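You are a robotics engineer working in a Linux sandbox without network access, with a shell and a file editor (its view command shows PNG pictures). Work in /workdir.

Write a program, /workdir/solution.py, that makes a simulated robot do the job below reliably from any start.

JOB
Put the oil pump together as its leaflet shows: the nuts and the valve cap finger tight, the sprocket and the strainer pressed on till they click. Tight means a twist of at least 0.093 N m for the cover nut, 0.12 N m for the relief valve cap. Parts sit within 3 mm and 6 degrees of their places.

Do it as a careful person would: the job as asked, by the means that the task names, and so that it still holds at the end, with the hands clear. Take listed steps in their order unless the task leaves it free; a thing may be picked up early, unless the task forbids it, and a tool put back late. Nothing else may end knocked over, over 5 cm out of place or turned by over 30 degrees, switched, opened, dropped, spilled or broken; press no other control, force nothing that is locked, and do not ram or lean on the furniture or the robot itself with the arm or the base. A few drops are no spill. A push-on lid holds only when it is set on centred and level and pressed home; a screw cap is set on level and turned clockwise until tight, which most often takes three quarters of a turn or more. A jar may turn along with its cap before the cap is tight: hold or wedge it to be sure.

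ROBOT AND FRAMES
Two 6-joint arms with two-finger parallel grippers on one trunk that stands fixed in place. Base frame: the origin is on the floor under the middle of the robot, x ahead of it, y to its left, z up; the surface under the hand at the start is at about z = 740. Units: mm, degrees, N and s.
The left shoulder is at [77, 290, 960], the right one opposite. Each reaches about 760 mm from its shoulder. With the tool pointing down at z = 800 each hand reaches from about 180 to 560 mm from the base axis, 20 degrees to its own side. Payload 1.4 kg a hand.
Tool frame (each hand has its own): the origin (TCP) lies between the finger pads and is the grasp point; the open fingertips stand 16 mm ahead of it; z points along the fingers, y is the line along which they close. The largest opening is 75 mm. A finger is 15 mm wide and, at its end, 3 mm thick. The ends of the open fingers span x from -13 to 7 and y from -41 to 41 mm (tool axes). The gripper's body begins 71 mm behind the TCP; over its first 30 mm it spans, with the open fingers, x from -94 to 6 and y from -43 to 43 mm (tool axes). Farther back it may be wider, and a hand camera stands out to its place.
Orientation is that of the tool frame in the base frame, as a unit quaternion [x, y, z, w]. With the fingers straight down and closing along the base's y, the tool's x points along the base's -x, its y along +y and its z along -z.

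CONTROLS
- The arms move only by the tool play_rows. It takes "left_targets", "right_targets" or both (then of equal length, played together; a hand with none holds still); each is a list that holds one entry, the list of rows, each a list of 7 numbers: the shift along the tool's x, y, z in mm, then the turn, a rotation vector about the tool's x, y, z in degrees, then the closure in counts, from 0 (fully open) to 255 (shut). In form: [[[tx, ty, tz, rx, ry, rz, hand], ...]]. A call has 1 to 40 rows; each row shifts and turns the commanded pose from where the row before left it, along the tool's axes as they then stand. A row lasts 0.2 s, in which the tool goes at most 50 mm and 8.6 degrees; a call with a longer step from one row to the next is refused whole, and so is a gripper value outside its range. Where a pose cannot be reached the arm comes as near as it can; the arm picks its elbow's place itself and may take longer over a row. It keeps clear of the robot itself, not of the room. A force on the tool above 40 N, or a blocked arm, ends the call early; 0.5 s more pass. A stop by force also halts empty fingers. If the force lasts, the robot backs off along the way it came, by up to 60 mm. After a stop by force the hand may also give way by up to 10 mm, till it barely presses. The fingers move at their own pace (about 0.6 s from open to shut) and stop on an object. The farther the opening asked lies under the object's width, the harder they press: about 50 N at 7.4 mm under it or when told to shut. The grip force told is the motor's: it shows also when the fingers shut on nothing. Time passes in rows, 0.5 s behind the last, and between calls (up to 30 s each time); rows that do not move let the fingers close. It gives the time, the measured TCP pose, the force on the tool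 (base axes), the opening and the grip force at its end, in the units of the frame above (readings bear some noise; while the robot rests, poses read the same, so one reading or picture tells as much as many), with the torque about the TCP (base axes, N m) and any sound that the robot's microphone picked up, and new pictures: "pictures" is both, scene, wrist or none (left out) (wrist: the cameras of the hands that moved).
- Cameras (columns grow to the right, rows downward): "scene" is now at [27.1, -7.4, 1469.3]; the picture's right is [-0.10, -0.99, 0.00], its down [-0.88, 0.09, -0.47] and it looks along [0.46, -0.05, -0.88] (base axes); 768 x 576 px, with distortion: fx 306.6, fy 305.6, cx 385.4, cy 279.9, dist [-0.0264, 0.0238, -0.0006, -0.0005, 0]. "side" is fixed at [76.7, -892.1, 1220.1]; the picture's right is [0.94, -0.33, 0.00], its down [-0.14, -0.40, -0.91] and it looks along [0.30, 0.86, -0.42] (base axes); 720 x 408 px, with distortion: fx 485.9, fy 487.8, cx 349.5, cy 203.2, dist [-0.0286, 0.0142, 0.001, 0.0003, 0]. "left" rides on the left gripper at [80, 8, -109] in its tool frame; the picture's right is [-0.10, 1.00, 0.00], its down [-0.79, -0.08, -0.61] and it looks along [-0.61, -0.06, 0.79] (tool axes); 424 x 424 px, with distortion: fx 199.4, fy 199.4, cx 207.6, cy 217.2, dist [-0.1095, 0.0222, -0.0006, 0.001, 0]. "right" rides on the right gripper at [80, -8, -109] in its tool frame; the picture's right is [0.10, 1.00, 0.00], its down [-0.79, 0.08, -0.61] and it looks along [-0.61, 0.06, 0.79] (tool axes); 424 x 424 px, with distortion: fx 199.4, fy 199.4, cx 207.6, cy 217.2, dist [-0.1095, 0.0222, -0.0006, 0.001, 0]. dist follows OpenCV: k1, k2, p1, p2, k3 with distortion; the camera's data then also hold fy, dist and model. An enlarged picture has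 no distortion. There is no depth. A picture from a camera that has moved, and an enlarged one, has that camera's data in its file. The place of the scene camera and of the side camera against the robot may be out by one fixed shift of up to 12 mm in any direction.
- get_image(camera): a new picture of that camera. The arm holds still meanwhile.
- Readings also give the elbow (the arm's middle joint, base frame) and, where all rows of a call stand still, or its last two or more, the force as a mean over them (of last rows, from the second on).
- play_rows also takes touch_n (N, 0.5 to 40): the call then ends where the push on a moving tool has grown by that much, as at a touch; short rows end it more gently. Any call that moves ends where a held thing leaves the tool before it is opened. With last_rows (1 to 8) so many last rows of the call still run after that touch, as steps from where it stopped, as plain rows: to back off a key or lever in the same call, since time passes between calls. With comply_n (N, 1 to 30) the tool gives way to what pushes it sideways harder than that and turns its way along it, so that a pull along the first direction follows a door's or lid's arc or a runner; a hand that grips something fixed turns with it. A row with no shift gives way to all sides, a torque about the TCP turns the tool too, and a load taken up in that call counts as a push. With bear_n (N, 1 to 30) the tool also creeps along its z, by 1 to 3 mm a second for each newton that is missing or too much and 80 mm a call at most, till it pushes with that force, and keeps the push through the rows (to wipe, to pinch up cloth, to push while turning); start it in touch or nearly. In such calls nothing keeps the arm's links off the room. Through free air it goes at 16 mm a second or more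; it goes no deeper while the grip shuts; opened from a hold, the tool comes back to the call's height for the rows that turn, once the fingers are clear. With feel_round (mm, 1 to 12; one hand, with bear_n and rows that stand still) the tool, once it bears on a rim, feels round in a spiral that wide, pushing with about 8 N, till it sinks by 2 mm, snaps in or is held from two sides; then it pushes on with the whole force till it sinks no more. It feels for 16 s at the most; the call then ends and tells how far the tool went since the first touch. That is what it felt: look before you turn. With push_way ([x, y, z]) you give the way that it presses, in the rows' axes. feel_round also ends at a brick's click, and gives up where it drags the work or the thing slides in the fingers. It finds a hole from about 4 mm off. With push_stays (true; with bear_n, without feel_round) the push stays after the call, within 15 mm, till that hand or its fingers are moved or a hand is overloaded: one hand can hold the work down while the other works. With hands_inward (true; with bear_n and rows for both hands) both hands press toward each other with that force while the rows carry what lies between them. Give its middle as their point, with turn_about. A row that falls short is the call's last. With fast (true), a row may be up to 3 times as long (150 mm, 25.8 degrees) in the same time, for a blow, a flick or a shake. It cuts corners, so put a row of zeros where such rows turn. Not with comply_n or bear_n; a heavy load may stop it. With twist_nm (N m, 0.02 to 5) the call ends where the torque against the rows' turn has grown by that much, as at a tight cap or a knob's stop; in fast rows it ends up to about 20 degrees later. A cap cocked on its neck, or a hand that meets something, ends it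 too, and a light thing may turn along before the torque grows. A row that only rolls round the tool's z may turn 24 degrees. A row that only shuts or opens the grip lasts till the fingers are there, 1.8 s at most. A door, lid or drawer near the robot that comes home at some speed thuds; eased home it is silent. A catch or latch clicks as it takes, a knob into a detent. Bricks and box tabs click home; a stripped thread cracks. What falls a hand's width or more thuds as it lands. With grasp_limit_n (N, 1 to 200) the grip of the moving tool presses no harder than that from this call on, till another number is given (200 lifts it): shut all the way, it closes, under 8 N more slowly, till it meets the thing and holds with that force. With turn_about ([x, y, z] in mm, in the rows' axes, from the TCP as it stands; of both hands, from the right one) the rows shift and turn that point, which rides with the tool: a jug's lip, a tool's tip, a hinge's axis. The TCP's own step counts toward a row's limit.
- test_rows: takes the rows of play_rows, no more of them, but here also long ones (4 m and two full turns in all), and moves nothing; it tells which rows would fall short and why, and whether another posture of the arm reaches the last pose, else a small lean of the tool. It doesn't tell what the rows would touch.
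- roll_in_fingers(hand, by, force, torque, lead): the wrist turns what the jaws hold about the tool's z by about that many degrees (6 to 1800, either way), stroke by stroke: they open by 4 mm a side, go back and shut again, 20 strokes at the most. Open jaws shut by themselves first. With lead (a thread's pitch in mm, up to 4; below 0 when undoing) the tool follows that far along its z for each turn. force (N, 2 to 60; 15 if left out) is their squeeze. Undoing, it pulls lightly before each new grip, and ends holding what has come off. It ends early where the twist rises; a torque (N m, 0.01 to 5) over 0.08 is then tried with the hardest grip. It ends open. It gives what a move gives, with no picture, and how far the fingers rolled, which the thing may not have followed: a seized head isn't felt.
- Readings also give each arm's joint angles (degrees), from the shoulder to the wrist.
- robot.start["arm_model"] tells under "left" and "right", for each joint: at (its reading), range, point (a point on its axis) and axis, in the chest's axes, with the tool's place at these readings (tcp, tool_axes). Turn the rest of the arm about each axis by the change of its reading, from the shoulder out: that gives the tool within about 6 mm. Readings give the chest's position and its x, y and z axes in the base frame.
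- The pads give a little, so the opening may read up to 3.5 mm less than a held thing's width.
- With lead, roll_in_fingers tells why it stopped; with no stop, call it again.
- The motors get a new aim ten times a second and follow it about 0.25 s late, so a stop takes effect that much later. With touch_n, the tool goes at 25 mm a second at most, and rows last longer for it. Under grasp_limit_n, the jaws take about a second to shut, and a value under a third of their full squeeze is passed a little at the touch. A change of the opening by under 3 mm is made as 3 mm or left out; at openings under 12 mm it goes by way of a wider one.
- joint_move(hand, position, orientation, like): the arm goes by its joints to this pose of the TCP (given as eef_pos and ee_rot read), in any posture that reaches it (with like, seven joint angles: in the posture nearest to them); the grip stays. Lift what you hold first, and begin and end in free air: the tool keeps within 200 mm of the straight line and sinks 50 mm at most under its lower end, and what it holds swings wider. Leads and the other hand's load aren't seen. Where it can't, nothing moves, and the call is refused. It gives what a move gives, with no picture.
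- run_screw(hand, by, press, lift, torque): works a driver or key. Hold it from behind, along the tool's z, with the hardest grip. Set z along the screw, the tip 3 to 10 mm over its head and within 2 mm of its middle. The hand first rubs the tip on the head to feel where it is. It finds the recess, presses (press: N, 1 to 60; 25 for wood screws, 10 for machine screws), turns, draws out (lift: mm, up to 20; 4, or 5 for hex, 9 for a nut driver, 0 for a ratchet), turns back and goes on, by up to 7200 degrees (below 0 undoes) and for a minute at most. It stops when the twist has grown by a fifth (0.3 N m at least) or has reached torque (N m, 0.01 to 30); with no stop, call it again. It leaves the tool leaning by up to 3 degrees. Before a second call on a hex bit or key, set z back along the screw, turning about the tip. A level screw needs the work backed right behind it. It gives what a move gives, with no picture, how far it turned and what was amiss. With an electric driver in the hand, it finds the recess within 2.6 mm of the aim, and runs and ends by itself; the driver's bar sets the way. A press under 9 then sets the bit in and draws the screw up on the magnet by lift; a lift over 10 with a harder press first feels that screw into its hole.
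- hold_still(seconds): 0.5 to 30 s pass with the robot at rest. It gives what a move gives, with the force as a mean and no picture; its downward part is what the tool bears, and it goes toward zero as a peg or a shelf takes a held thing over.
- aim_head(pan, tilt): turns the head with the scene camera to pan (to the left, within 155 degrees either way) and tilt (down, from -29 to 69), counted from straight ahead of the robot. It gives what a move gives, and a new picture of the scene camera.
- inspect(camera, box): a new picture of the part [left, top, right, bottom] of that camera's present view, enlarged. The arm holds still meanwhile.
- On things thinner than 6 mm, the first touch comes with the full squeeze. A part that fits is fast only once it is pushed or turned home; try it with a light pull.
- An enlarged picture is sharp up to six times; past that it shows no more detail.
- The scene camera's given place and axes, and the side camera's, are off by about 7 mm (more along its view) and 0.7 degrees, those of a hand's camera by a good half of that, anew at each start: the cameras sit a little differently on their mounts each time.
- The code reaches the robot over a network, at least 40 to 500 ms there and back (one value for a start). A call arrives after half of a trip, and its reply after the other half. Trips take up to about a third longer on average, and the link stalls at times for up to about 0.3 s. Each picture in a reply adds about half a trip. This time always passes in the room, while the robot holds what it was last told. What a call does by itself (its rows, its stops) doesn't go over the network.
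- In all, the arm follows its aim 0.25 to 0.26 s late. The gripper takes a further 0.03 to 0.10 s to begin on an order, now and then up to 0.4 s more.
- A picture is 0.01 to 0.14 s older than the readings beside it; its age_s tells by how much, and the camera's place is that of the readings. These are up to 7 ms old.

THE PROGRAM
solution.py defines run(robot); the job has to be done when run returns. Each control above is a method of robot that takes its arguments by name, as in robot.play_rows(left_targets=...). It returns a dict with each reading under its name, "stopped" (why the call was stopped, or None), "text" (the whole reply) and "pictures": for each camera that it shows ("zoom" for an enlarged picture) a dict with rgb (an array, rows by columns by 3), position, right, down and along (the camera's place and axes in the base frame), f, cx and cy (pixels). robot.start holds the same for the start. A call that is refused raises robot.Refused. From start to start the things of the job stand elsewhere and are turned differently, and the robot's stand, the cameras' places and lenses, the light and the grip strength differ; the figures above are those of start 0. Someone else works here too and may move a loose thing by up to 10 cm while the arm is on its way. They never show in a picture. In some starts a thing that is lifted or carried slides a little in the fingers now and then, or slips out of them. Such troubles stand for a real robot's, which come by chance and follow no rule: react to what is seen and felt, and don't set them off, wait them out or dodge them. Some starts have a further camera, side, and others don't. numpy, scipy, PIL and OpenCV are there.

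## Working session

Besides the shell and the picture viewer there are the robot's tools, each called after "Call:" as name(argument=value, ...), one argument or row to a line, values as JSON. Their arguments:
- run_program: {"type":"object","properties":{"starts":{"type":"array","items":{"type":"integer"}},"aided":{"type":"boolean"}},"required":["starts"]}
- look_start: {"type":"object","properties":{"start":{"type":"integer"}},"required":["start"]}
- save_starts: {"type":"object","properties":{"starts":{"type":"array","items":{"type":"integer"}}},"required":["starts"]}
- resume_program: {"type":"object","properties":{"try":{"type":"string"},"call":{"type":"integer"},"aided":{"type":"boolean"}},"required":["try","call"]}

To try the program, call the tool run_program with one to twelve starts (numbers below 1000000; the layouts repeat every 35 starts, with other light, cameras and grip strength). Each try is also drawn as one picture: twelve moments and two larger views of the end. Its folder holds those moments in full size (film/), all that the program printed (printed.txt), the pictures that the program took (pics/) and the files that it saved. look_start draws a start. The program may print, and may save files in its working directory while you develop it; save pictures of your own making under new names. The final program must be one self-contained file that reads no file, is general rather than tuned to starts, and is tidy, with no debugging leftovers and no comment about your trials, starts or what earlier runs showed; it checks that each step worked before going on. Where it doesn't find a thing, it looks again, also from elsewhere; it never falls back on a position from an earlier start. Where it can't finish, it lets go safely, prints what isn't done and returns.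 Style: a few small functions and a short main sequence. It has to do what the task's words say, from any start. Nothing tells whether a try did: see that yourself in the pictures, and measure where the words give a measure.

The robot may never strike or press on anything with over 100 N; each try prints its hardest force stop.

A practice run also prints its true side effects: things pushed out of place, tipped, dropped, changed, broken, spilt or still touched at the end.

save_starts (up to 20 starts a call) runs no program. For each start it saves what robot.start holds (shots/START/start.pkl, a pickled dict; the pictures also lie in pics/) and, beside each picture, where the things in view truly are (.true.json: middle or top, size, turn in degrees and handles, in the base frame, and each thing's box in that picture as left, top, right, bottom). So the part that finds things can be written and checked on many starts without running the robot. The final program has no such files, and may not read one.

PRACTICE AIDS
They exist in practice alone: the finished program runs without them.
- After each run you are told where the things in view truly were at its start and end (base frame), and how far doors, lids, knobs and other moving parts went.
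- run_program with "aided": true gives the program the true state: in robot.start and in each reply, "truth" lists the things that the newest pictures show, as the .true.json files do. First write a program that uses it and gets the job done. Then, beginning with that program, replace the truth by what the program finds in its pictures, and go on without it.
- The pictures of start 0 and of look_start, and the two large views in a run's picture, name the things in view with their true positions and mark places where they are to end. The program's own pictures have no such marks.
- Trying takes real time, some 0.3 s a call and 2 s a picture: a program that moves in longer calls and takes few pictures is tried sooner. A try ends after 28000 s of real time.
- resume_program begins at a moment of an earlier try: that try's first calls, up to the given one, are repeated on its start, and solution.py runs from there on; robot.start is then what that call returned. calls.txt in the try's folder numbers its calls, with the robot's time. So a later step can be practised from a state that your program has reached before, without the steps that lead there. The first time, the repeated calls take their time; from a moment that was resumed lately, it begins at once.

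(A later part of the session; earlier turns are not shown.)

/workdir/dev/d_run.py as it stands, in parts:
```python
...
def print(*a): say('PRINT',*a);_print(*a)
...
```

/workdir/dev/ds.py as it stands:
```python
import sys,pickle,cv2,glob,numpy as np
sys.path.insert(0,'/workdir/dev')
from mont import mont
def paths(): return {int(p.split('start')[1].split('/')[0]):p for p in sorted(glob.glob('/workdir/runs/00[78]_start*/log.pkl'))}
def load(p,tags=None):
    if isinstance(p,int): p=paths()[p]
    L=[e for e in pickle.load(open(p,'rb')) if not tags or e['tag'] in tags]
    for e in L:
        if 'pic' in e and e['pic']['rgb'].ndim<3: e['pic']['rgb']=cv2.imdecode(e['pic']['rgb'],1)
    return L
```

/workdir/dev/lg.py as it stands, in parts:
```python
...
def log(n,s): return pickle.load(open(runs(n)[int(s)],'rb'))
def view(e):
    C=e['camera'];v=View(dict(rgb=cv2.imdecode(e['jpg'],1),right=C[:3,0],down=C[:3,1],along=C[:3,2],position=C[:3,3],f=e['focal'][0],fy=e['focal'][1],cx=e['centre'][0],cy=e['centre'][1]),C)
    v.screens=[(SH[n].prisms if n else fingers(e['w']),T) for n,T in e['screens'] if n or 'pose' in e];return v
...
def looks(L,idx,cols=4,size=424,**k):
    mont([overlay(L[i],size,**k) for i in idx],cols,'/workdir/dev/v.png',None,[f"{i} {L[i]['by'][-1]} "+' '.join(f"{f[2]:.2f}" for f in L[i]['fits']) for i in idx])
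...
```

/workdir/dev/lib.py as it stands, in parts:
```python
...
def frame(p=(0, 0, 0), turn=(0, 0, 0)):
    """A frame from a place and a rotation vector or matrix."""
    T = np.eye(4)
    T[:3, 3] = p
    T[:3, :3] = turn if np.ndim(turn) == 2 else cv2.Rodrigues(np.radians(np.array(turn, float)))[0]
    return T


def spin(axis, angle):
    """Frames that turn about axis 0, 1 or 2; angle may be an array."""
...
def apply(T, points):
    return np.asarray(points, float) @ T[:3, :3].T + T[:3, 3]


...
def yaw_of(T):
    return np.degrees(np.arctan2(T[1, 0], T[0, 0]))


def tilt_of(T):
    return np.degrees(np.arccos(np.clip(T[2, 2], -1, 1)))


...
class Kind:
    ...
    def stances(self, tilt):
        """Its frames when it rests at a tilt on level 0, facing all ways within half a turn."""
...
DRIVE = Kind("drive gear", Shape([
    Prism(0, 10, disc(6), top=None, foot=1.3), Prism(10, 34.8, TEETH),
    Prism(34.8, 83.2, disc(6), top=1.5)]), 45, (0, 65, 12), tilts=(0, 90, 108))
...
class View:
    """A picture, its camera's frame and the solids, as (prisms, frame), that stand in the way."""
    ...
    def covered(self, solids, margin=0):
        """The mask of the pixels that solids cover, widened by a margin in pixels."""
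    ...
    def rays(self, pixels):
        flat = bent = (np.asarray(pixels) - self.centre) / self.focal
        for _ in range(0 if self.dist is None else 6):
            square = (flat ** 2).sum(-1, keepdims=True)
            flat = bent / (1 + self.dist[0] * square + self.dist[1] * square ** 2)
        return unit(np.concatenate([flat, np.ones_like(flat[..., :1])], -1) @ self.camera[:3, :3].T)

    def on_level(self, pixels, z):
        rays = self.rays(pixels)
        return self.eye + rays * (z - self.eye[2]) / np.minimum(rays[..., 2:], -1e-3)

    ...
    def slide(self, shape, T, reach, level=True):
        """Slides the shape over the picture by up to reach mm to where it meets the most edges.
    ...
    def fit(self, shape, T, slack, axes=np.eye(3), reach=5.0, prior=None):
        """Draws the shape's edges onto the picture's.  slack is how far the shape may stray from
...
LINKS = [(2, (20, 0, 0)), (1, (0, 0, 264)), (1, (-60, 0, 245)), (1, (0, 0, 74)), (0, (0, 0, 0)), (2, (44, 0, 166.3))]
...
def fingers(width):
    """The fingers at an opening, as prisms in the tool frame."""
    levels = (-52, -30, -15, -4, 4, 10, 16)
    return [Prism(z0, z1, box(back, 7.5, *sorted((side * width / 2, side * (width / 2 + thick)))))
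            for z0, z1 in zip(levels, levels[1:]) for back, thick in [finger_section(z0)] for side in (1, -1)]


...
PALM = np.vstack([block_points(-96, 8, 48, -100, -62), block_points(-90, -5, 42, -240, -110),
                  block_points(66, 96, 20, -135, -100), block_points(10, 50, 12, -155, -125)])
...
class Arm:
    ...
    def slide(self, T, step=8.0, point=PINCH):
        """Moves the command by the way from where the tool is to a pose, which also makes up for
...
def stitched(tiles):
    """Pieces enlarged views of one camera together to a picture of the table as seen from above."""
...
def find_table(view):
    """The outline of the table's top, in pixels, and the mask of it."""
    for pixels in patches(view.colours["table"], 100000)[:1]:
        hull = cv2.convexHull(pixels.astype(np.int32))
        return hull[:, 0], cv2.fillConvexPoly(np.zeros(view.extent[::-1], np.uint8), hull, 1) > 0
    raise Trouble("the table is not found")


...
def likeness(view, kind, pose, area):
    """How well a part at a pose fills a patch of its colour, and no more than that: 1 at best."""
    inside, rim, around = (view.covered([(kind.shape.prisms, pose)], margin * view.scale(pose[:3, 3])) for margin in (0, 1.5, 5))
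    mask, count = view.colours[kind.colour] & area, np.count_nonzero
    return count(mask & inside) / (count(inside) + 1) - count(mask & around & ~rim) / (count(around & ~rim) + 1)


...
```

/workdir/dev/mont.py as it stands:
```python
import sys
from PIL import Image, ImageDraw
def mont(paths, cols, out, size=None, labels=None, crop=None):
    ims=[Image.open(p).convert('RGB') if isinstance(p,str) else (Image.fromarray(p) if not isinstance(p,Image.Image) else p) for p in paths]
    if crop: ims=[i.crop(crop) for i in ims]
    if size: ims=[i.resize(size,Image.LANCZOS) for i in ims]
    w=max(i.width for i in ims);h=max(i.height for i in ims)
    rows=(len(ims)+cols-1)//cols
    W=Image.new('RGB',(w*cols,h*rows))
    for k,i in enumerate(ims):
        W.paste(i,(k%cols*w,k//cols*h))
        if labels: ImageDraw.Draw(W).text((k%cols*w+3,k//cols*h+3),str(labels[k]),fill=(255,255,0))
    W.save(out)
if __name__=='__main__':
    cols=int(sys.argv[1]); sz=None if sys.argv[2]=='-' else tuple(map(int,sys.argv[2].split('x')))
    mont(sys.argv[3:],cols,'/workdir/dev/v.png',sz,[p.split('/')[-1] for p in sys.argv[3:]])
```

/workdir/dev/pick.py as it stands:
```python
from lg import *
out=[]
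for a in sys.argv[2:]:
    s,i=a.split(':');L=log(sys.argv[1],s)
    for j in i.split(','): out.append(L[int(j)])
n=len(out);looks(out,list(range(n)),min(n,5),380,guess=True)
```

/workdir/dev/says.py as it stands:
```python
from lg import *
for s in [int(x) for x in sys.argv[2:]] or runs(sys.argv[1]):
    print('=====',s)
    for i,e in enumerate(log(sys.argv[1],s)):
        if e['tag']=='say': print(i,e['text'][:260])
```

```bash
cd /workdir/dev; export OPENBLAS_NUM_THREADS=1; python3 says.py 18 37 45 | cut -c1-200 | grep -v '^[0-9]* >>' | head -70; python3 says.py 18 49 | grep -A14 '>> plunger' | head -24 | cut -c1-200;  python3 says.py 18 47 | grep -B4 PRINT | head -40 | cut -c1-200
```

```text
===== 37
10 survey 11 parts ['strainer 75', 'drive gear 89']
29 left cal [1.5 0.6 2.7 0.6 0.8 0.6 1.2 0.3] foot [11.4 -6.3 -1.6] off [ 0.   0.3 -0.   4.   0.7  0.6] mag 1.0129
49 right cal [1.7 0.5 1.2 0.8 0.7 1.2 1.3 0.9] foot [-2.  -6.5  3. ] off [ 0.2  0.3  0.4  0.2  0.9 -1.8] mag 1.0002
54   recognised drive gear 0.80 [431.  489.5 740. ] tilt 0 low 740.0
55   moved by [  8.7 -19.1  23.1]
57 plan drive gear left final=True cost 3.3 lean 24>24 q [ 26.  27. 108.  19. -12. -29.] [-27.  51.  64.  37.  -1.  -3.] 0.0s
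61 PRINT Attempt 1 at the drive gear: the drive gear is not where it was.
72 survey 11 parts ['strainer 75', 'drive gear 89']
77   recognised drive gear 0.97 [441.6 469.6 759.4] tilt 91 low 740.1
78   moved by [6.6 0.7 0. ]
80 plan drive gear left final=True cost 11.0 lean 31>60 q [ 50.  71.  55.  69.  25. -54.] [-34.  35. 113. -30. -23. -15.] 0.0s
83 PRINT Attempt 2 at the drive gear: the left arm did not arrive: stopped in row 34 (left hand): the arm was blocked (forearm on something outside); the commanded pose is now the measured one.
94 survey 11 parts ['strainer 75', 'drive gear 90']
99   recognised drive gear 0.99 [440.5 471.2 759.2] tilt 91 low 739.7
100   moved by [ 5.7  2.4 -0. ]
102 plan drive gear left final=True cost 11.0 lean 31>60 q [ 50.  71.  54.  70.  25. -54.] [-34.  35. 112. -28. -27. -18.] 0.0s
105 PRINT Attempt 3 at the drive gear: the left arm did not arrive: stopped in row 34 (left hand): the arm was blocked (forearm on something outside); the commanded pose is now the measured one.
116 survey 11 parts ['strainer 75', 'drive gear 89']
121   recognised drive gear 0.89 [434.  488.6 740. ] tilt 0 low 740.0
122   moved by [ 11.7 -19.9  23.1]
124 plan drive gear left final=True cost 3.3 lean 24>24 q [ 26.  28. 108.  20. -12. -29.] [-27.  51.  64.  37.  -1.  -3.] 0.0s
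128 PRINT Attempt 4 at the drive gear: the drive gear is not where it was.
139 survey 11 parts ['strainer 75', 'drive gear 89']
144   recognised drive gear 0.97 [440.6 471.2 759.1] tilt 91 low 739.7
145   moved by [ 5.7  2.3 -0. ]
147 plan drive gear left final=True cost 11.0 lean 31>60 q [ 50.  71.  54.  69.  25. -54.] [-34.  35. 112. -27. -26. -17.] 0.0s
150 PRINT Attempt 5 at the drive gear: the left arm did not arrive: stopped in row 34 (left hand): the arm was blocked (forearm on something outside); the commanded pose is now the measured one.
161 survey 11 parts ['strainer 75', 'drive gear 90']
166   recognised drive gear 1.02 [440.6 471.1 759.4] tilt 91 low 739.7
167   moved by [ 5.6  2.3 -0. ]
169 plan drive gear left final=True cost 11.0 lean 31>60 q [ 50.  71.  54.  69.  25. -54.] [-35.  36. 112. -28. -27. -18.] 0.0s
172 PRINT Attempt 6 at the drive gear: the left arm did not arrive: stopped in row 34 (left hand): the arm was blocked (forearm on something outside); the commanded pose is now the measured one.
177 PRINT Not done: drive gear, idler gear, cover, nut, nut, nut, plunger, spring, valve cap, sprocket, strainer.
===== 45
10 survey 11 parts ['strainer 74']
29 left cal [0.7 0.6 0.5 0.6 1.2 0.9 1.2 1. ] foot [-20.5 -11.4   2.2] off [ 0.5  0.2  0.3 -0.8  0.1 -0. ] mag 1.0051
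49 right cal [1.4 0.6 1.  0.7 0.9 1.8 0.9 1.2] foot [-14.1 -13.2   2.4] off [-0.7  0.2  1.  -0.7 -2.   5.1] mag 0.9982
54   recognised drive gear 1.03 [655.8 473.4 740.1] tilt 0 low 740.0
55   moved by [0.7 3.2 0.1]
57 plan drive gear left final=True cost 9.7 lean 46>46 q [17. 62. 58. 15.  3.  2.] [-39.  48.  79.   7.   1.   0.] 0.0s
83   fed [ 5.9 -4.2  6.5] over 6: at [-9.2 -5.5 17.3] tilt 2.0 yaw -38 F [-4.1, 4.0, 6.6] Mz -0.02 w 11.2 lag 12.3  
103   fed [ 4.  -2.4  5.8] over 6: at [-10.6  -3.3  17.2] tilt 1.4 yaw -38 F [-3.4, 3.7, 3.6] Mz 0.02 w 11.2 lag 9.4  
122   fed [ 4.3 -4.   5.9] over 6: at [-9.9 -4.5 17.2] tilt 1.6 yaw -38 F [-3.3, 3.2, 7.2] Mz -0.04 w 10.8 lag 9.1  
125 PRINT Attempt 1 at the drive gear: the drive gear does not go into its place.
146 survey 11 parts ['strainer 74']
151   recognised drive gear 0.81 [688.1 481.2 740.2] tilt 0 low 740.2
152   moved by [11.7  5.6  0.2]
154 plan drive gear left final=True cost 12.8 lean 52>52 q [17. 67. 51. 11.  4.  2.] [-39.  46.  88.  -5.   1.   0.] 0.0s
158 PRINT Attempt 2 at the drive gear: the drive gear is not where it was.
169 survey 11 parts ['strainer 74']
174   recognised drive gear 0.80 [689.5 480.8 740.2] tilt 0 low 740.2
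175   moved by [13.   5.2  0.2]
177 plan drive gear left final=True cost 13.0 lean 52>52 q [17. 68. 50. 11.  4.  2.] [-39.  46.  88.  -5.   1.   0.] 0.0s
181 PRINT Attempt 3 at the drive gear: the drive gear is not where it was.
192 survey 11 parts ['strainer 74']
197   recognised drive gear 0.81 [687.4 481.2 740.1] tilt 0 low 740.1
198   moved by [10.9  5.6  0.2]
200 plan drive gear left final=True cost 12.7 lean 52>52 q [17. 67. 52. 10.  5.  3.] [-39.  46.  88.  -5.   1.   0.] 0.0s
204 PRINT Attempt 4 at the drive gear: the drive gear is not where it was.
215 survey 11 parts ['strainer 74']
220   recognised drive gear 0.82 [685.8 479.9 740.3] tilt 0 low 740.3
221   moved by [9.3 4.3 0.3]
223 plan drive gear left final=True cost 12.5 lean 52>52 q [17. 66. 53. 10.  4.  3.] [-39.  46.  88.  -5.   1.   0.] 0.0s
227 PRINT Attempt 5 at the drive gear: the drive gear is not where it was.
238 survey 11 parts ['strainer 74']
243   recognised drive gear 0.82 [685.8 480.3 740.2] tilt 0 low 740.2
244   moved by [9.4 4.7 0.3]
246 plan drive gear left final=True cost 12.5 lean 52>52 q [17. 66. 53. 10.  4.  2.] [-39.  46.  88.  -5.   1.   0.] 0.0s
272   fed [ 6.  -3.6  6.4] over 6: at [-9.4 -4.8 17.6] tilt 1.7 yaw -38 F [-5.9, 4.7, 6.7] Mz -0.02 w 11.2 lag 11.1  
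728 >> plunger t 1359.8
732   recognised plunger 0.64 [ 375.  -256.2  739.7] tilt 0 low 739.7
733 PRINT Attempt 1 at the plunger: the plunger is not where it was.
744 survey 11 parts ['strainer 74']
745 >> plunger t 1401.8
748   recognised plunger 0.65 [ 375.1 -256.5  739.7] tilt 0 low 739.7
749 PRINT Attempt 2 at the plunger: the plunger is not where it was.
760 survey 11 parts ['strainer 74']
761 >> plunger t 1451.5
764   recognised plunger 0.08 [ 402.5 -266.   740. ] tilt 0 low 740.0
765 PRINT Attempt 3 at the plunger: the plunger is not where it was.
776 survey 11 parts ['strainer 74']
777 >> plunger t 1504.9
780   recognised plunger 0.65 [ 334.8 -181.   739.7] tilt 0 low 739.7
781 PRINT Attempt 4 at the plunger: the plunger is not where it was.
792 survey 11 parts ['strainer 74']
793 >> plunger t 1554.2
796   recognised plunger 0.63 [ 334.7 -181.2  739.7] tilt 0 low 739.7
797 PRINT Attempt 5 at the plunger: the plunger is not where it was.
808 survey 11 parts ['strainer 74']
809 >> plunger t 1605.6
812   recognised plunger 0.62 [ 334.3 -181.2  739.7] tilt 0 low 739.7
813 PRINT Attempt 6 at the plunger: the plunger is not where it was.
818 PRINT Not done: plunger, spring, valve cap, sprocket, strainer.
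51 >> drive gear t 146.4
54   recognised drive gear 1.33 [573.7 261.6 759.9] tilt 92 low 740.1
55   moved by [ 1.8 -0.2 -0. ]
57 plan drive gear left final=True cost 9.8 lean 46>46 q [ -6.  32. 132. -33.  -0.  -2.] [-66.  58.  69.  52. -42.  88.] 0.0s
73 PRINT Attempt 1 at the drive gear: the drive gear is not seen in the hand.
--
95 >> drive gear t 228.9
99   recognised drive gear 1.33 [591.9 258.4 760.8] tilt 93 low 740.3
100   moved by [ 2.  -0.2  0. ]
102 plan drive gear left final=True cost 10.0 lean 46>47 q [ -6.  35. 128. -31.  -0.  -2.] [-66.  59.  69.  51. -44.  88.] 0.0s
118 PRINT Attempt 2 at the drive gear: the drive gear is not seen in the hand.
--
857   stroke 3 of 42: at [95.8  1.1 66.9] tilt 0.2 yaw -121 F [-3.4, 5.0, -0.5] Mz -0.01 w 20.8 lag 0.0 stopped in row 3 (left hand): the torque 
861   seen 0.69 high -0.1 [ 94.4   0.   65.9   0.1   0.1 179.3]
863 >> sprocket t 1551.7
867   recognised sprocket 0.08 [583.4 372.  740. ] tilt 0 low 740.2
868 PRINT Attempt 1 at the sprocket: the sprocket is not where it was.
--
931   push 20: at [-17.7   0.1  81.2] tilt 0.4 yaw -149 F [-1.2, 0.3, 18.8] Mz 0.0 w 23.0 lag 46.8  snap
935 >> strainer t 1673.5
939   recognised strainer 1.33 [698.6 -69.6 748.8] tilt 74 low 740.5
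940   moved by [4.9 1.9 0.5]
942 PRINT Attempt 1 at the strainer: no way was found to bring the strainer to its place.
953 survey 11 parts ['strainer 75']
954 >> strainer t 1707.4
957   recognised strainer 1.36 [698.6 -65.6 748.4] tilt 75 low 739.9
958   moved by [ 4.   5.9 -0.1]
960 PRINT Attempt 2 at the strainer: no way was found to bring the strainer to its place.
971 survey 11 parts ['strainer 75']
972 >> strainer t 1747.1
975   recognised strainer 1.39 [698.6 -65.4 748.2] tilt 75 low 739.8
976   moved by [ 4.1  6.1 -0.3]
978 PRINT Attempt 3 at the strainer: no way was found to bring the strainer to its place.
989 survey 11 parts ['strainer 75']
990 >> strainer t 1785.8
993   recognised strainer 1.37 [698.6 -65.9 748.3] tilt 75 low 739.9
994   moved by [ 4.   5.6 -0.2]
996 PRINT Attempt 4 at the strainer: no way was found to bring the strainer to its place.
1007 survey 11 parts ['strainer 75']
1008 >> strainer t 1824.9
```

```bash
cd /workdir; ls runs/018_start37/film | head -20; ls shots/*/pics/000_side.png | tr '\n' ' ' | sed 's/shots\///g; s/\/pics\/000_side.png//g'
```

```text
00_0s.png
01_19s.png
02_47s.png
03_71s.png
04_102s.png
05_136s.png
06_159s.png
07_229s.png
08_293s.png
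09_363s.png
10_432s.png
11_503s.png
0 1 10 11 12 13 14 15 16 17 18 19 2 20 21 22 23 24 25 26 27 28 29 3 30 31 32 33 34 4 5 6 7 8 9 
```

```bash
cd /workdir/dev; export OPENBLAS_NUM_THREADS=1; python3 pick.py 18 37:53,60,76 45:53,150,157 49:731 47:72,117,866; cp v.png v1.png; python3 -c "
import cv2,numpy as np
a=[cv2.imread(f'/workdir/shots/{n}/pics/000_side.png') for n in (2,26)];b=cv2.imread('/workdir/runs/018_start37/film/07_229s.png');print(b.shape)
cv2.imwrite('v.png',np.vstack([np.hstack(a),cv2.resize(b,(1440,int(b.shape[0]*1440/b.shape[1])))]))"
```

```text
(400, 640, 3)
```

View /workdir/dev/v1.png

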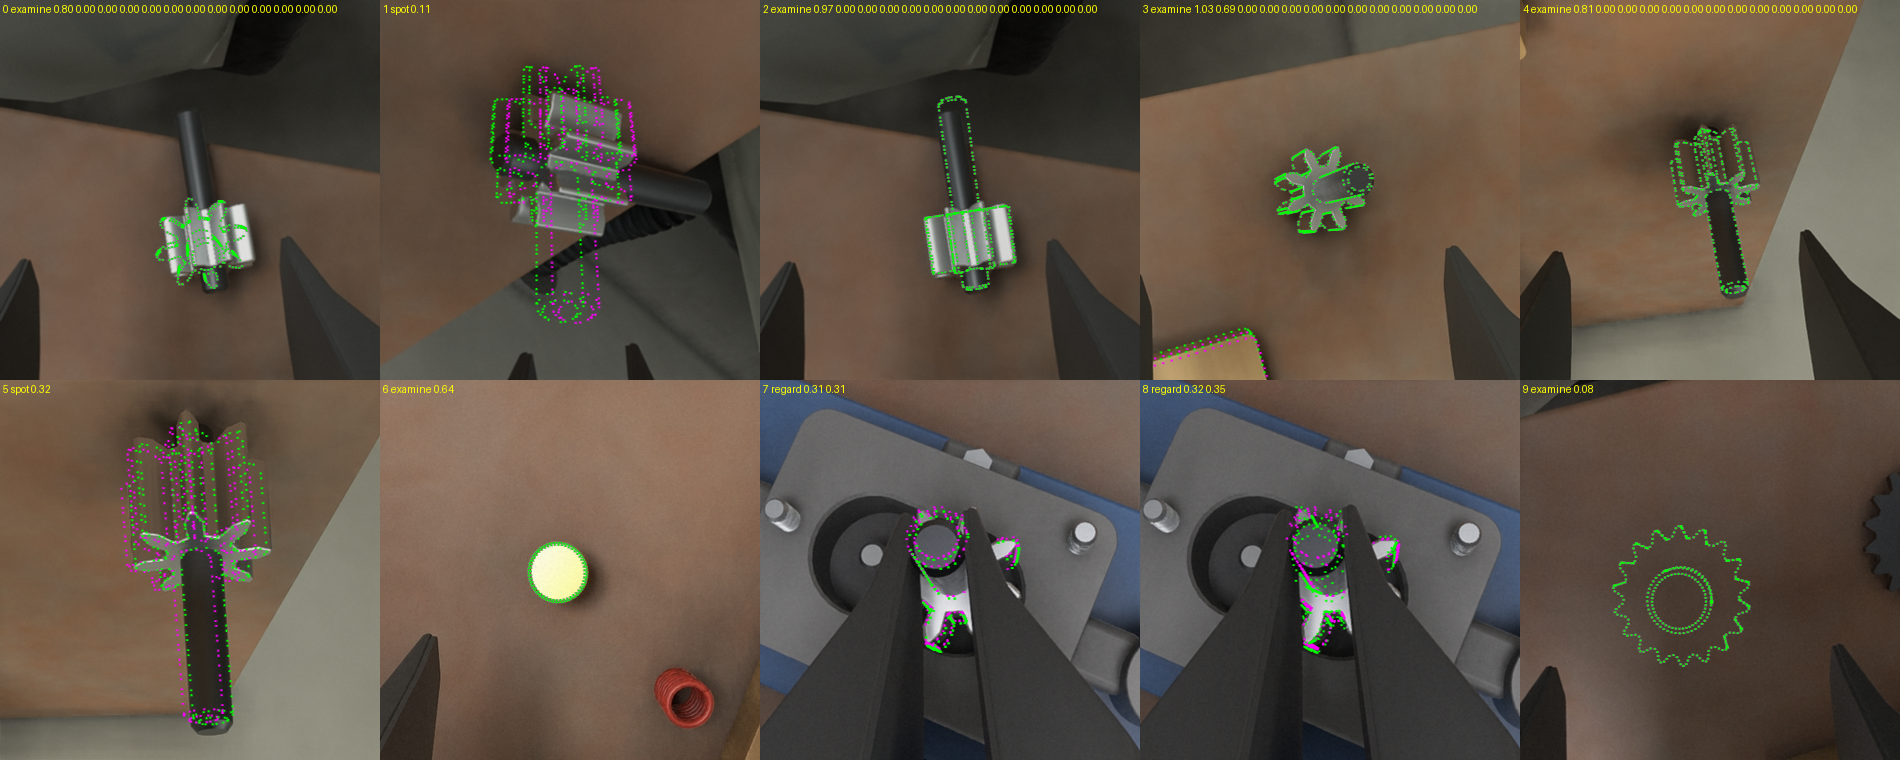

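View /workdir/dev/v.png

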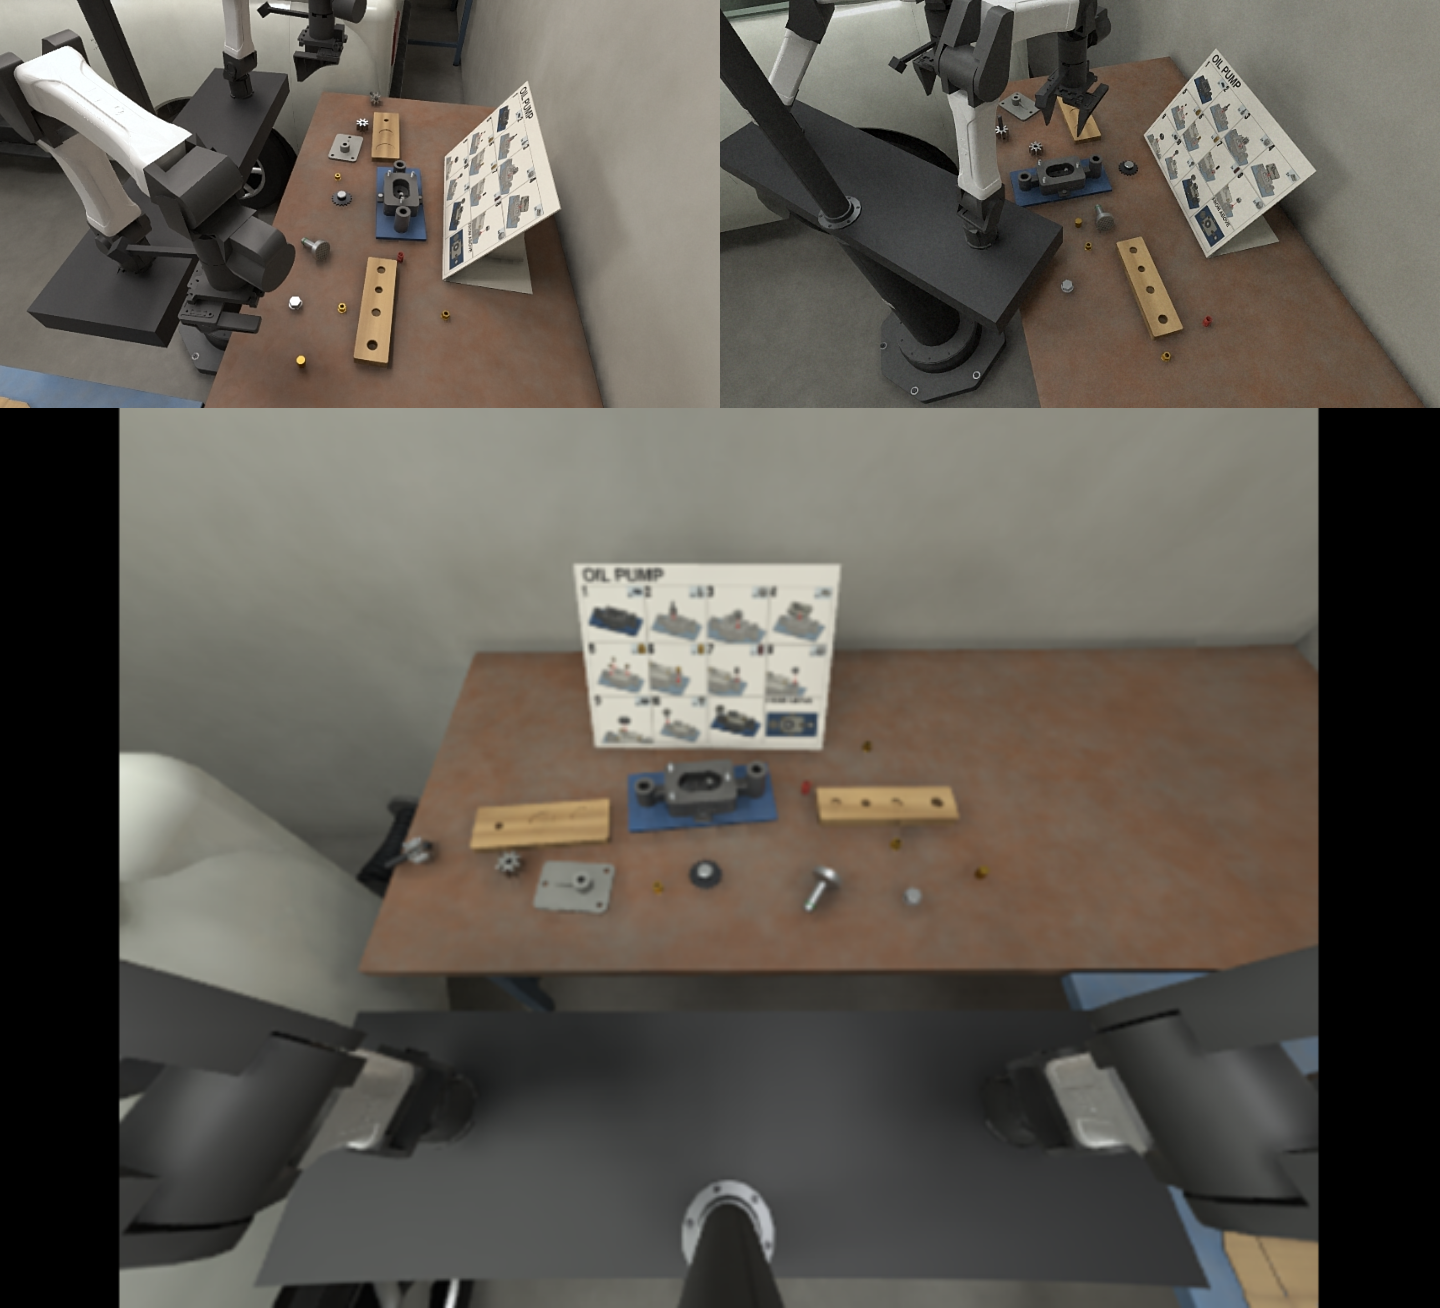

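```bash
cd /workdir/dev; export OPENBLAS_NUM_THREADS=1; python3 - <<'E'
from lg import *
L=log(18,37)
for i in (82,104):
    e=L[i];q=e['q'];T=frame((60,300,960));P=[]
    for a,(ax,l) in zip(q,LINKS): T=T@spin(ax,a)@frame(l);P.append(T[:3,3].round())
    print(q,P,e['F']);print('cam',apply(T,(80,0,-109)),'palm',apply(T,PALM)[apply(T,PALM)[:,1].argmax()])
print([e for e in L if e['tag']=='bench'][0]['table'].round()[::3].tolist())
import ds
M=pickle.load(open('/tmp/tiles.pkl','rb'))
ims=[cv2.resize(M[s]['base']['rgb'][:,:500],None,fx=1.5,fy=1.5) for s in (26,9)]
cv2.imwrite('v.png',np.hstack(ims)[...,::-1])
for s in M:
    v=stitched([View(p) for p in M[s]['tiles']]);o=v.on_level(find_table(v)[0],740)[:,:2];print(s,'left',o[:,1].max().round(),'front',o[:,0].min().round(),end=' | ')
E
```

```text
[ 40.4  59.   53.7  80.6  25.  -53.5] [array([ 75., 313., 960.]), array([ 247.,  460., 1096.]), array([ 437.,  621., 1057.]), array([424., 610., 985.]), array([424., 610., 985.]), array([447., 496., 858.])] [2.1, 1.7, 0.6]
cam [442.1 475.2 992.1] palm [ 452.9  690.2 1030.5]
[ 40.4  58.4  54.1  81.7  24.6 -53.1] [array([ 75., 313., 960.]), array([ 246.,  459., 1098.]), array([ 436.,  621., 1060.]), array([422., 609., 988.]), array([422., 609., 988.]), array([443., 493., 862.])] [1.3, 0.3, 0.1]
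cam [439.3 473.4 996.2] palm [ 452.4  688.5 1033.7]
[[273.0, -854.0], [248.0, -758.0], [240.0, -725.0], [221.0, -397.0], [236.0, 512.0], [244.0, 529.0], [512.0, 531.0], [865.0, -865.0]]
2 left 525.0 front 228.0 | 26 left 136.0 front 141.0 | 0 left 520.0 front 161.0 | 1 left 507.0 front 177.0 | 10 left 570.0 front 287.0 | 11 left 557.0 front 274.0 | 12 left 443.0 front 265.0 | 13 left 588.0 front 193.0 | 16 left 456.0 front 323.0 | 28 left 505.0 front 231.0 | 31 left 547.0 front 181.0 | 6 left 594.0 front 141.0 | 8 left 499.0 front 141.0 | 9 left 436.0 front 152.0 | 
```

View /workdir/dev/v.png

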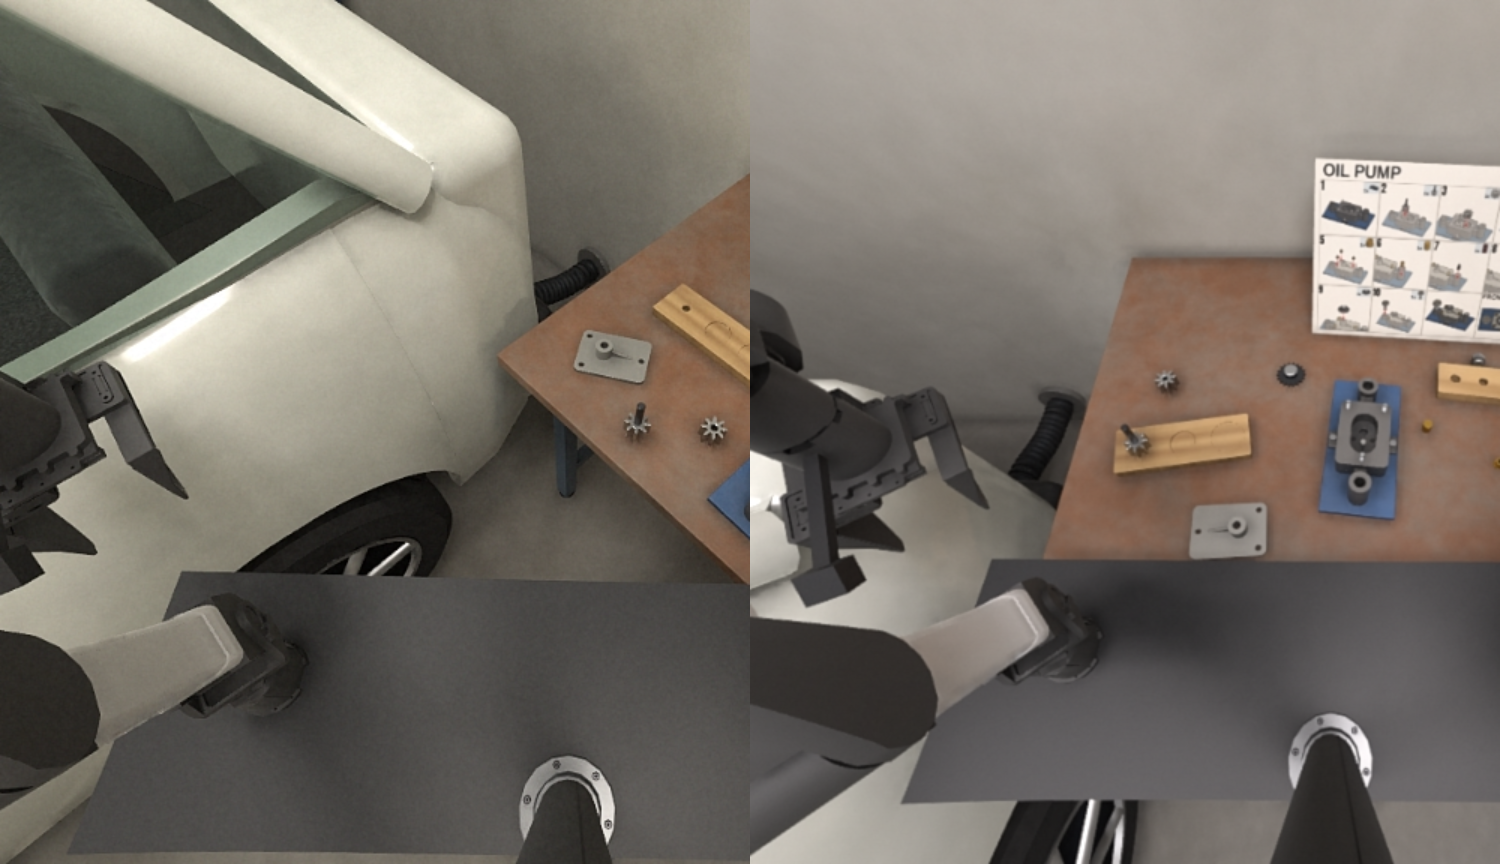

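```bash
cd /workdir/dev; export OPENBLAS_NUM_THREADS=1; python3 - <<'E'
import json,glob,collections,pickle,cv2,numpy as np
c=collections.Counter(t['name'] for f in glob.glob('/workdir/shots/*/pics/*.true.json') for t in json.load(open(f))['things']);print([k for k in c if 'brake' not in k])
S={n:pickle.load(open(f'/workdir/shots/{n}/start.pkl','rb')) for n in range(35)}
print({n:S[n]['head pan, tilt'] if 'head pan, tilt' in S[n] else None for n in (3,26)})
P=S[26]['pictures'];Q=S[3]['pictures']
a=cv2.resize(P['side']['rgb'][:250,:480],None,fx=2,fy=2,interpolation=cv2.INTER_CUBIC);b=cv2.resize(P['left']['rgb'],(500,500))
c=cv2.resize(P['scene']['rgb'],(730,548));d=cv2.resize(Q['scene']['rgb'],(730,548))
cv2.imwrite('v.png',np.vstack([np.hstack([a,b]),np.hstack([c,d])])[...,::-1])
E
```

```text
['oil pump body', 'drive gear', 'idler gear', 'pump cover', 'relief plunger', 'relief spring', 'cover nut', 'drive sprocket', 'relief valve cap', 'pickup strainer', 'valve board', 'gear board', 'oil pump leaflet']
{3: [3.0, 64.5], 26: [-33.1, 57.1]}
```

View /workdir/dev/v.png

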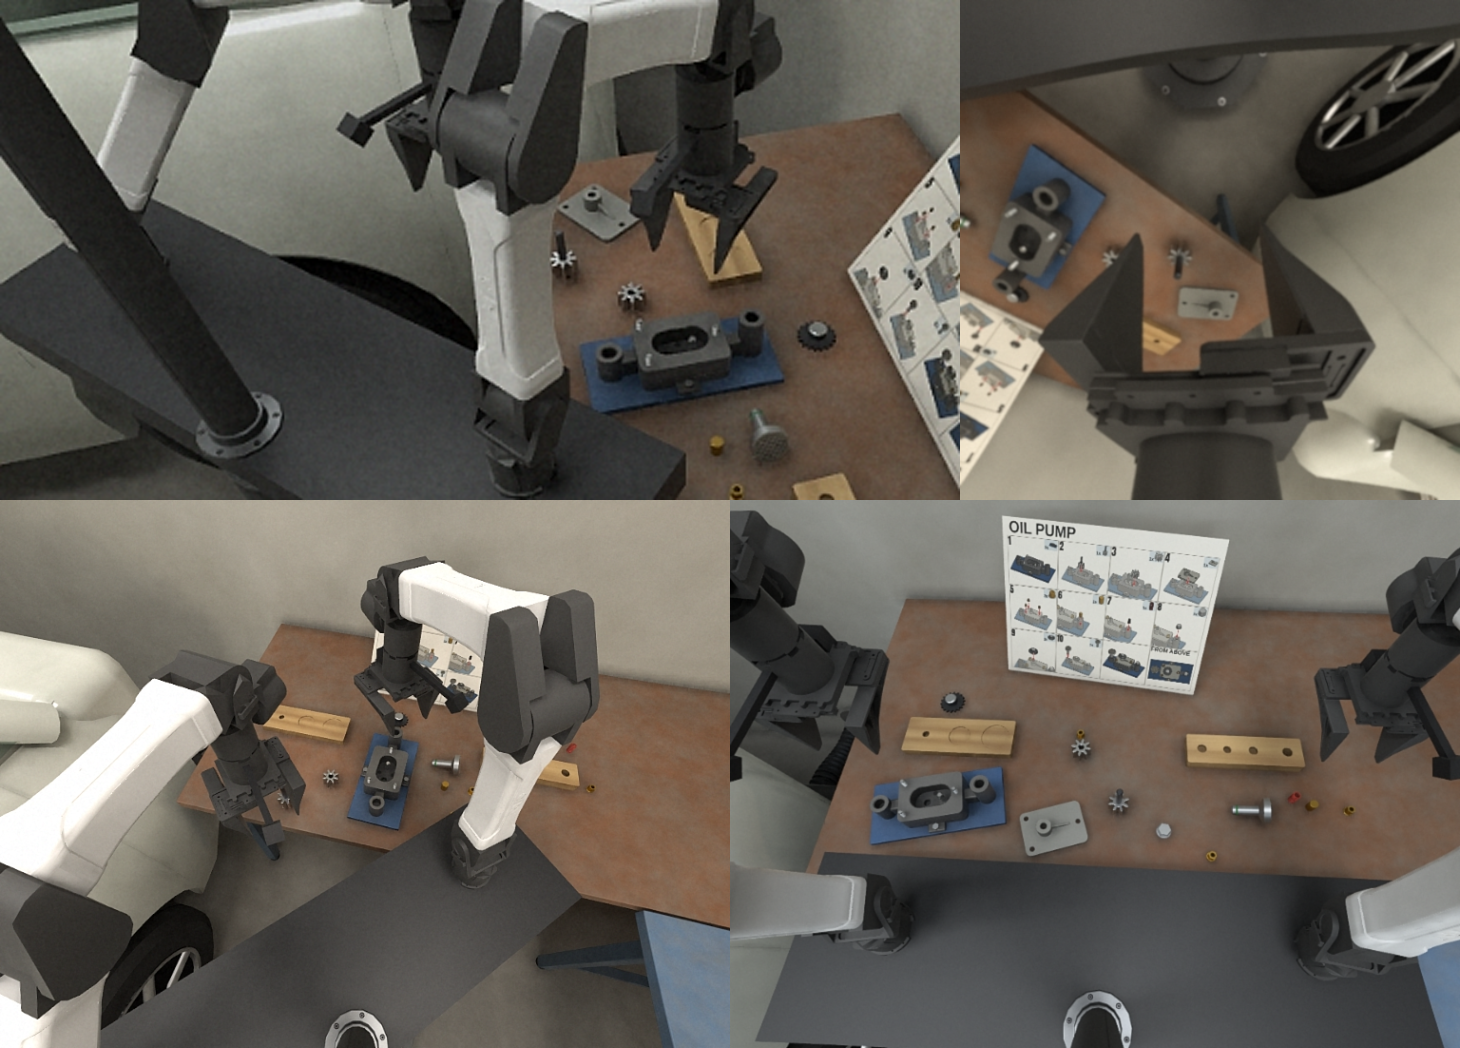

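```bash
cd /workdir/dev; export OPENBLAS_NUM_THREADS=1; python3 - <<'E'
from lib import *
import pickle
np.set_printoptions(precision=0,suppress=True)
M=pickle.load(open('/tmp/tiles.pkl','rb'));P=pickle.load(open('/workdir/shots/26/start.pkl','rb'))['pictures']
A=View(M[26]['base']);S=View(P['side']);W=View(P['left'])
c=A.on_level(np.array([498,356])/1.5,740);d=A.on_level(np.array([749,175])/1.5,740);C=frame(c,(0,0,np.degrees(np.arctan2(*(d-c)[1::-1]))));print(c,yaw_of(C))
def tri(a,pa,b,pb):
    ra,rb=a.rays(pa),b.rays(pb);t=np.linalg.lstsq(np.c_[ra,-rb],b.eye-a.eye,rcond=None)[0];p=a.eye+ra*t[0];return norm(p-b.eye-rb*t[1]),apply(inv(C),p)+(0,0,740)
side=np.array([(383,0),(392,40),(400,80),(413,150),(430,200),(447,245),(462,290)])/2
fine=np.vstack([np.linspace(a,b,20) for a,b in zip(side,side[1:])])
for p in [(330,230),(350,262),(365,287),(400,355),(435,420)]: print('seam',min((tri(A,np.array(p)/1.5,S,f) for f in fine),key=lambda r:r[0]))
print('pillar',tri(A,np.array([432,168])/1.5,W,np.array([440,423])*.848))
print('arch',tri(A,np.array([460,483])/1.5,W,np.array([325,198])*.848))
B=View(P['scene']);print('left foot',apply(inv(C),(60,300,740)))
for z in (900,1000,1100): print(z,'rear corner',apply(inv(C),A.on_level(np.array([515,125])/1.5,z)),'sill',apply(inv(C),A.on_level(np.array([20,385])/1.5,z)),apply(inv(C),A.on_level(np.array([330,228])/1.5,z)))
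E
```

```text
[575. 134. 740.] -46.098306051338504
seam (np.float64(12.547508893618705), array([-129.,  121., 1007.]))
seam (np.float64(0.5403443044401155), array([-134.,   81.,  984.]))
seam (np.float64(0.5386762842497463), array([-135.,   63.,  954.]))
seam (np.float64(0.6064456359386101), array([-142.,   25.,  851.]))
seam (np.float64(0.41868593810250865), array([-141.,    5.,  688.]))
pillar (np.float64(62.766299627728195), array([  38.,  135., 1005.]))
arch (np.float64(64.44621807745328), array([ -54.,  356., -308.]))
left foot [-477. -256.    0.]
900 rear corner [289. 270. 160.] sill [-527.  278.  160.] [-91. 264. 160.]
1000 rear corner [189. 138. 260.] sill [-484.  145.  260.] [-124.  133.  260.]
1100 rear corner [ 90.   6. 360.] sill [-441.   11.  360.] [-158.    2.  360.]
```

```bash
cd /workdir/dev; export OPENBLAS_NUM_THREADS=1; python3 lg.py t 18 45 123 137 | cut -c1-150; python3 - <<'E'
from lg import *
L=log(18,37);es=[]
for i in (53,76):
    e=L[i];v=view(e);kind=DRIVE;shape=kind.shape;pixel=v.extent/2;area=~v.covered([(fingers(75),e['pose'])],3)
    for tilt in (0,90,-90,108,-108):
        G=[frame(v.on_level(pixel,m[2]+740)-m)@T for T in kind.stances(tilt) for m in [apply(T,shape.middle)]]
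        sl=sorted((v.slide(shape,T,20) for T in G),key=lambda r:-r[0])[:3]
        R=[v.fit(shape,T,(15,15,.5,3,3,15)) for _,T in sl];R2=[v.fit(shape,v.fit(shape,T,(15,15,2,5,5,15),reach=12)[1],(15,15,2,5,5,15)) for _,T in sl]
        print(i,tilt,[round(r[0],2) for r in sl],[round(r[0],2) for r in R],[(round(r[0],2),round(tilt_of(r[1]))) for r in R2],round(likeness(v,kind,R[0][1],area),2))
        if tilt==108: es.append({**e,'fits':[('drive gear',sl[0][1],*R[0])]})
        if tilt==-108: es.append({**e,'fits':[('drive gear',sl[0][1],*R[0])]})
looks(es,range(4),4,480,guess=True)
E
```

```text
123 l mount/put_in/insert/ease [517.5 -94.2 828.2] F [ 2.7 -2.6  0.2] Mz 0.05 w 11.2  
124 l insert/slide/slide [507.3 -89.7 852.2] err [ -5.7   3.2 -19.4] F [-0.4 -0.3 -2. ] Mz 0.01 w 11.2  
125 PRINT Attempt 1 at the drive gear: the drive gear does not go into its place.
126 l fill/clear_hands/ease [506.6 -89.4 851.4] F [0.7 0.1 0.6] Mz -0.01 w 11.2  
127 l rise/slide/slide [504.1 -86.3 851.7] err [-2.5  3.1 -9.8] F [-1.4  0.7 -1.6] Mz 0.03 w 11.2  
128 l hover/move/travel [663.2 477.7 827. ] F [-8.5 -3.4 -2. ] Mz 0.02 w 11.2  
129 l descend/slide/slide [671.2 479.3 824.4] err [-0.4 -0.6 -0.7] F [-6.7 -1.1 -1.5] Mz 0.01 w 11.2  
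130 l descend/slide/slide [672.5 479.4 819.3] err [ 0.8 -0.5  2.2] F [ 0.2 -0.4 -1.5] Mz -0.02 w 11.2  
131 l feed/slide/slide [674.7 480.2 816.1] err [2.3 0.8 6.7] F [-0.8 -0.3 -0.4] Mz -0.02 w 11.2  
132 l feed/slide/slide [679.  482.2 816. ] err [ 4.3  2.  10. ] F [-0.8 -0.3  1.3] Mz 0.0 w 11.2  
133 l feed/slide/slide [683.5 482.5 815.5] err [4.5 0.3 9.5] F [-1.8 -0.8  3.4] Mz -0.02 w 11.2  
134 l ds/set_down/release/ease [683.  483.8 817.2] F [6.2 2.1 1.2] Mz -0.01 w 11.2  
135 l set_down/release/open_to [683.1 482.5 816.5] F [-0.1 -0.4 -0.1] Mz -0.01 w 22.0  
136 l rise/slide/slide [681.7 481.8 837.1] err [-1.4 -0.7 -9.4] F [-0.1  0.2  0. ] Mz 0.02 w 22.0  
53 0 [0.44, 0.43, 0.42] [0.17, 0.15, 0.19] [(0.17, 2), (0.2, 3), (0.24, 1)] 0.49
53 90 [0.65, 0.64, 0.52] [0.27, 0.23, 0.18] [(0.44, 95), (0.26, 88), (0.16, 91)] 0.55
53 -90 [0.52, 0.46, 0.45] [0.19, 0.13, 0.13] [(0.19, 89), (0.15, 88), (0.17, 96)] 0.02
53 108 [0.69, 0.63, 0.58] [0.26, 0.25, 0.13] [(0.28, 105), (0.24, 103), (0.23, 97)] 0.46
53 -108 [0.51, 0.5, 0.44] [0.16, 0.12, 0.13] [(0.16, 104), (0.19, 97), (0.15, 111)] -0.01
76 0 [0.43, 0.42, 0.42] [0.15, 0.16, 0.14] [(0.21, 1), (0.18, 4), (0.18, 2)] 0.67
76 90 [0.66, 0.62, 0.57] [0.36, 0.21, 0.19] [(0.5, 92), (0.22, 91), (0.2, 91)] 0.69
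76 -90 [0.52, 0.48, 0.47] [0.17, 0.15, 0.13] [(0.2, 92), (0.15, 89), (0.14, 90)] 0.04
76 108 [0.7, 0.63, 0.58] [0.22, 0.19, 0.14] [(0.27, 105), (0.24, 107), (0.16, 101)] 0.47
76 -108 [0.52, 0.5, 0.45] [0.16, 0.15, 0.12] [(0.17, 106), (0.21, 97), (0.14, 111)] -0.04
```

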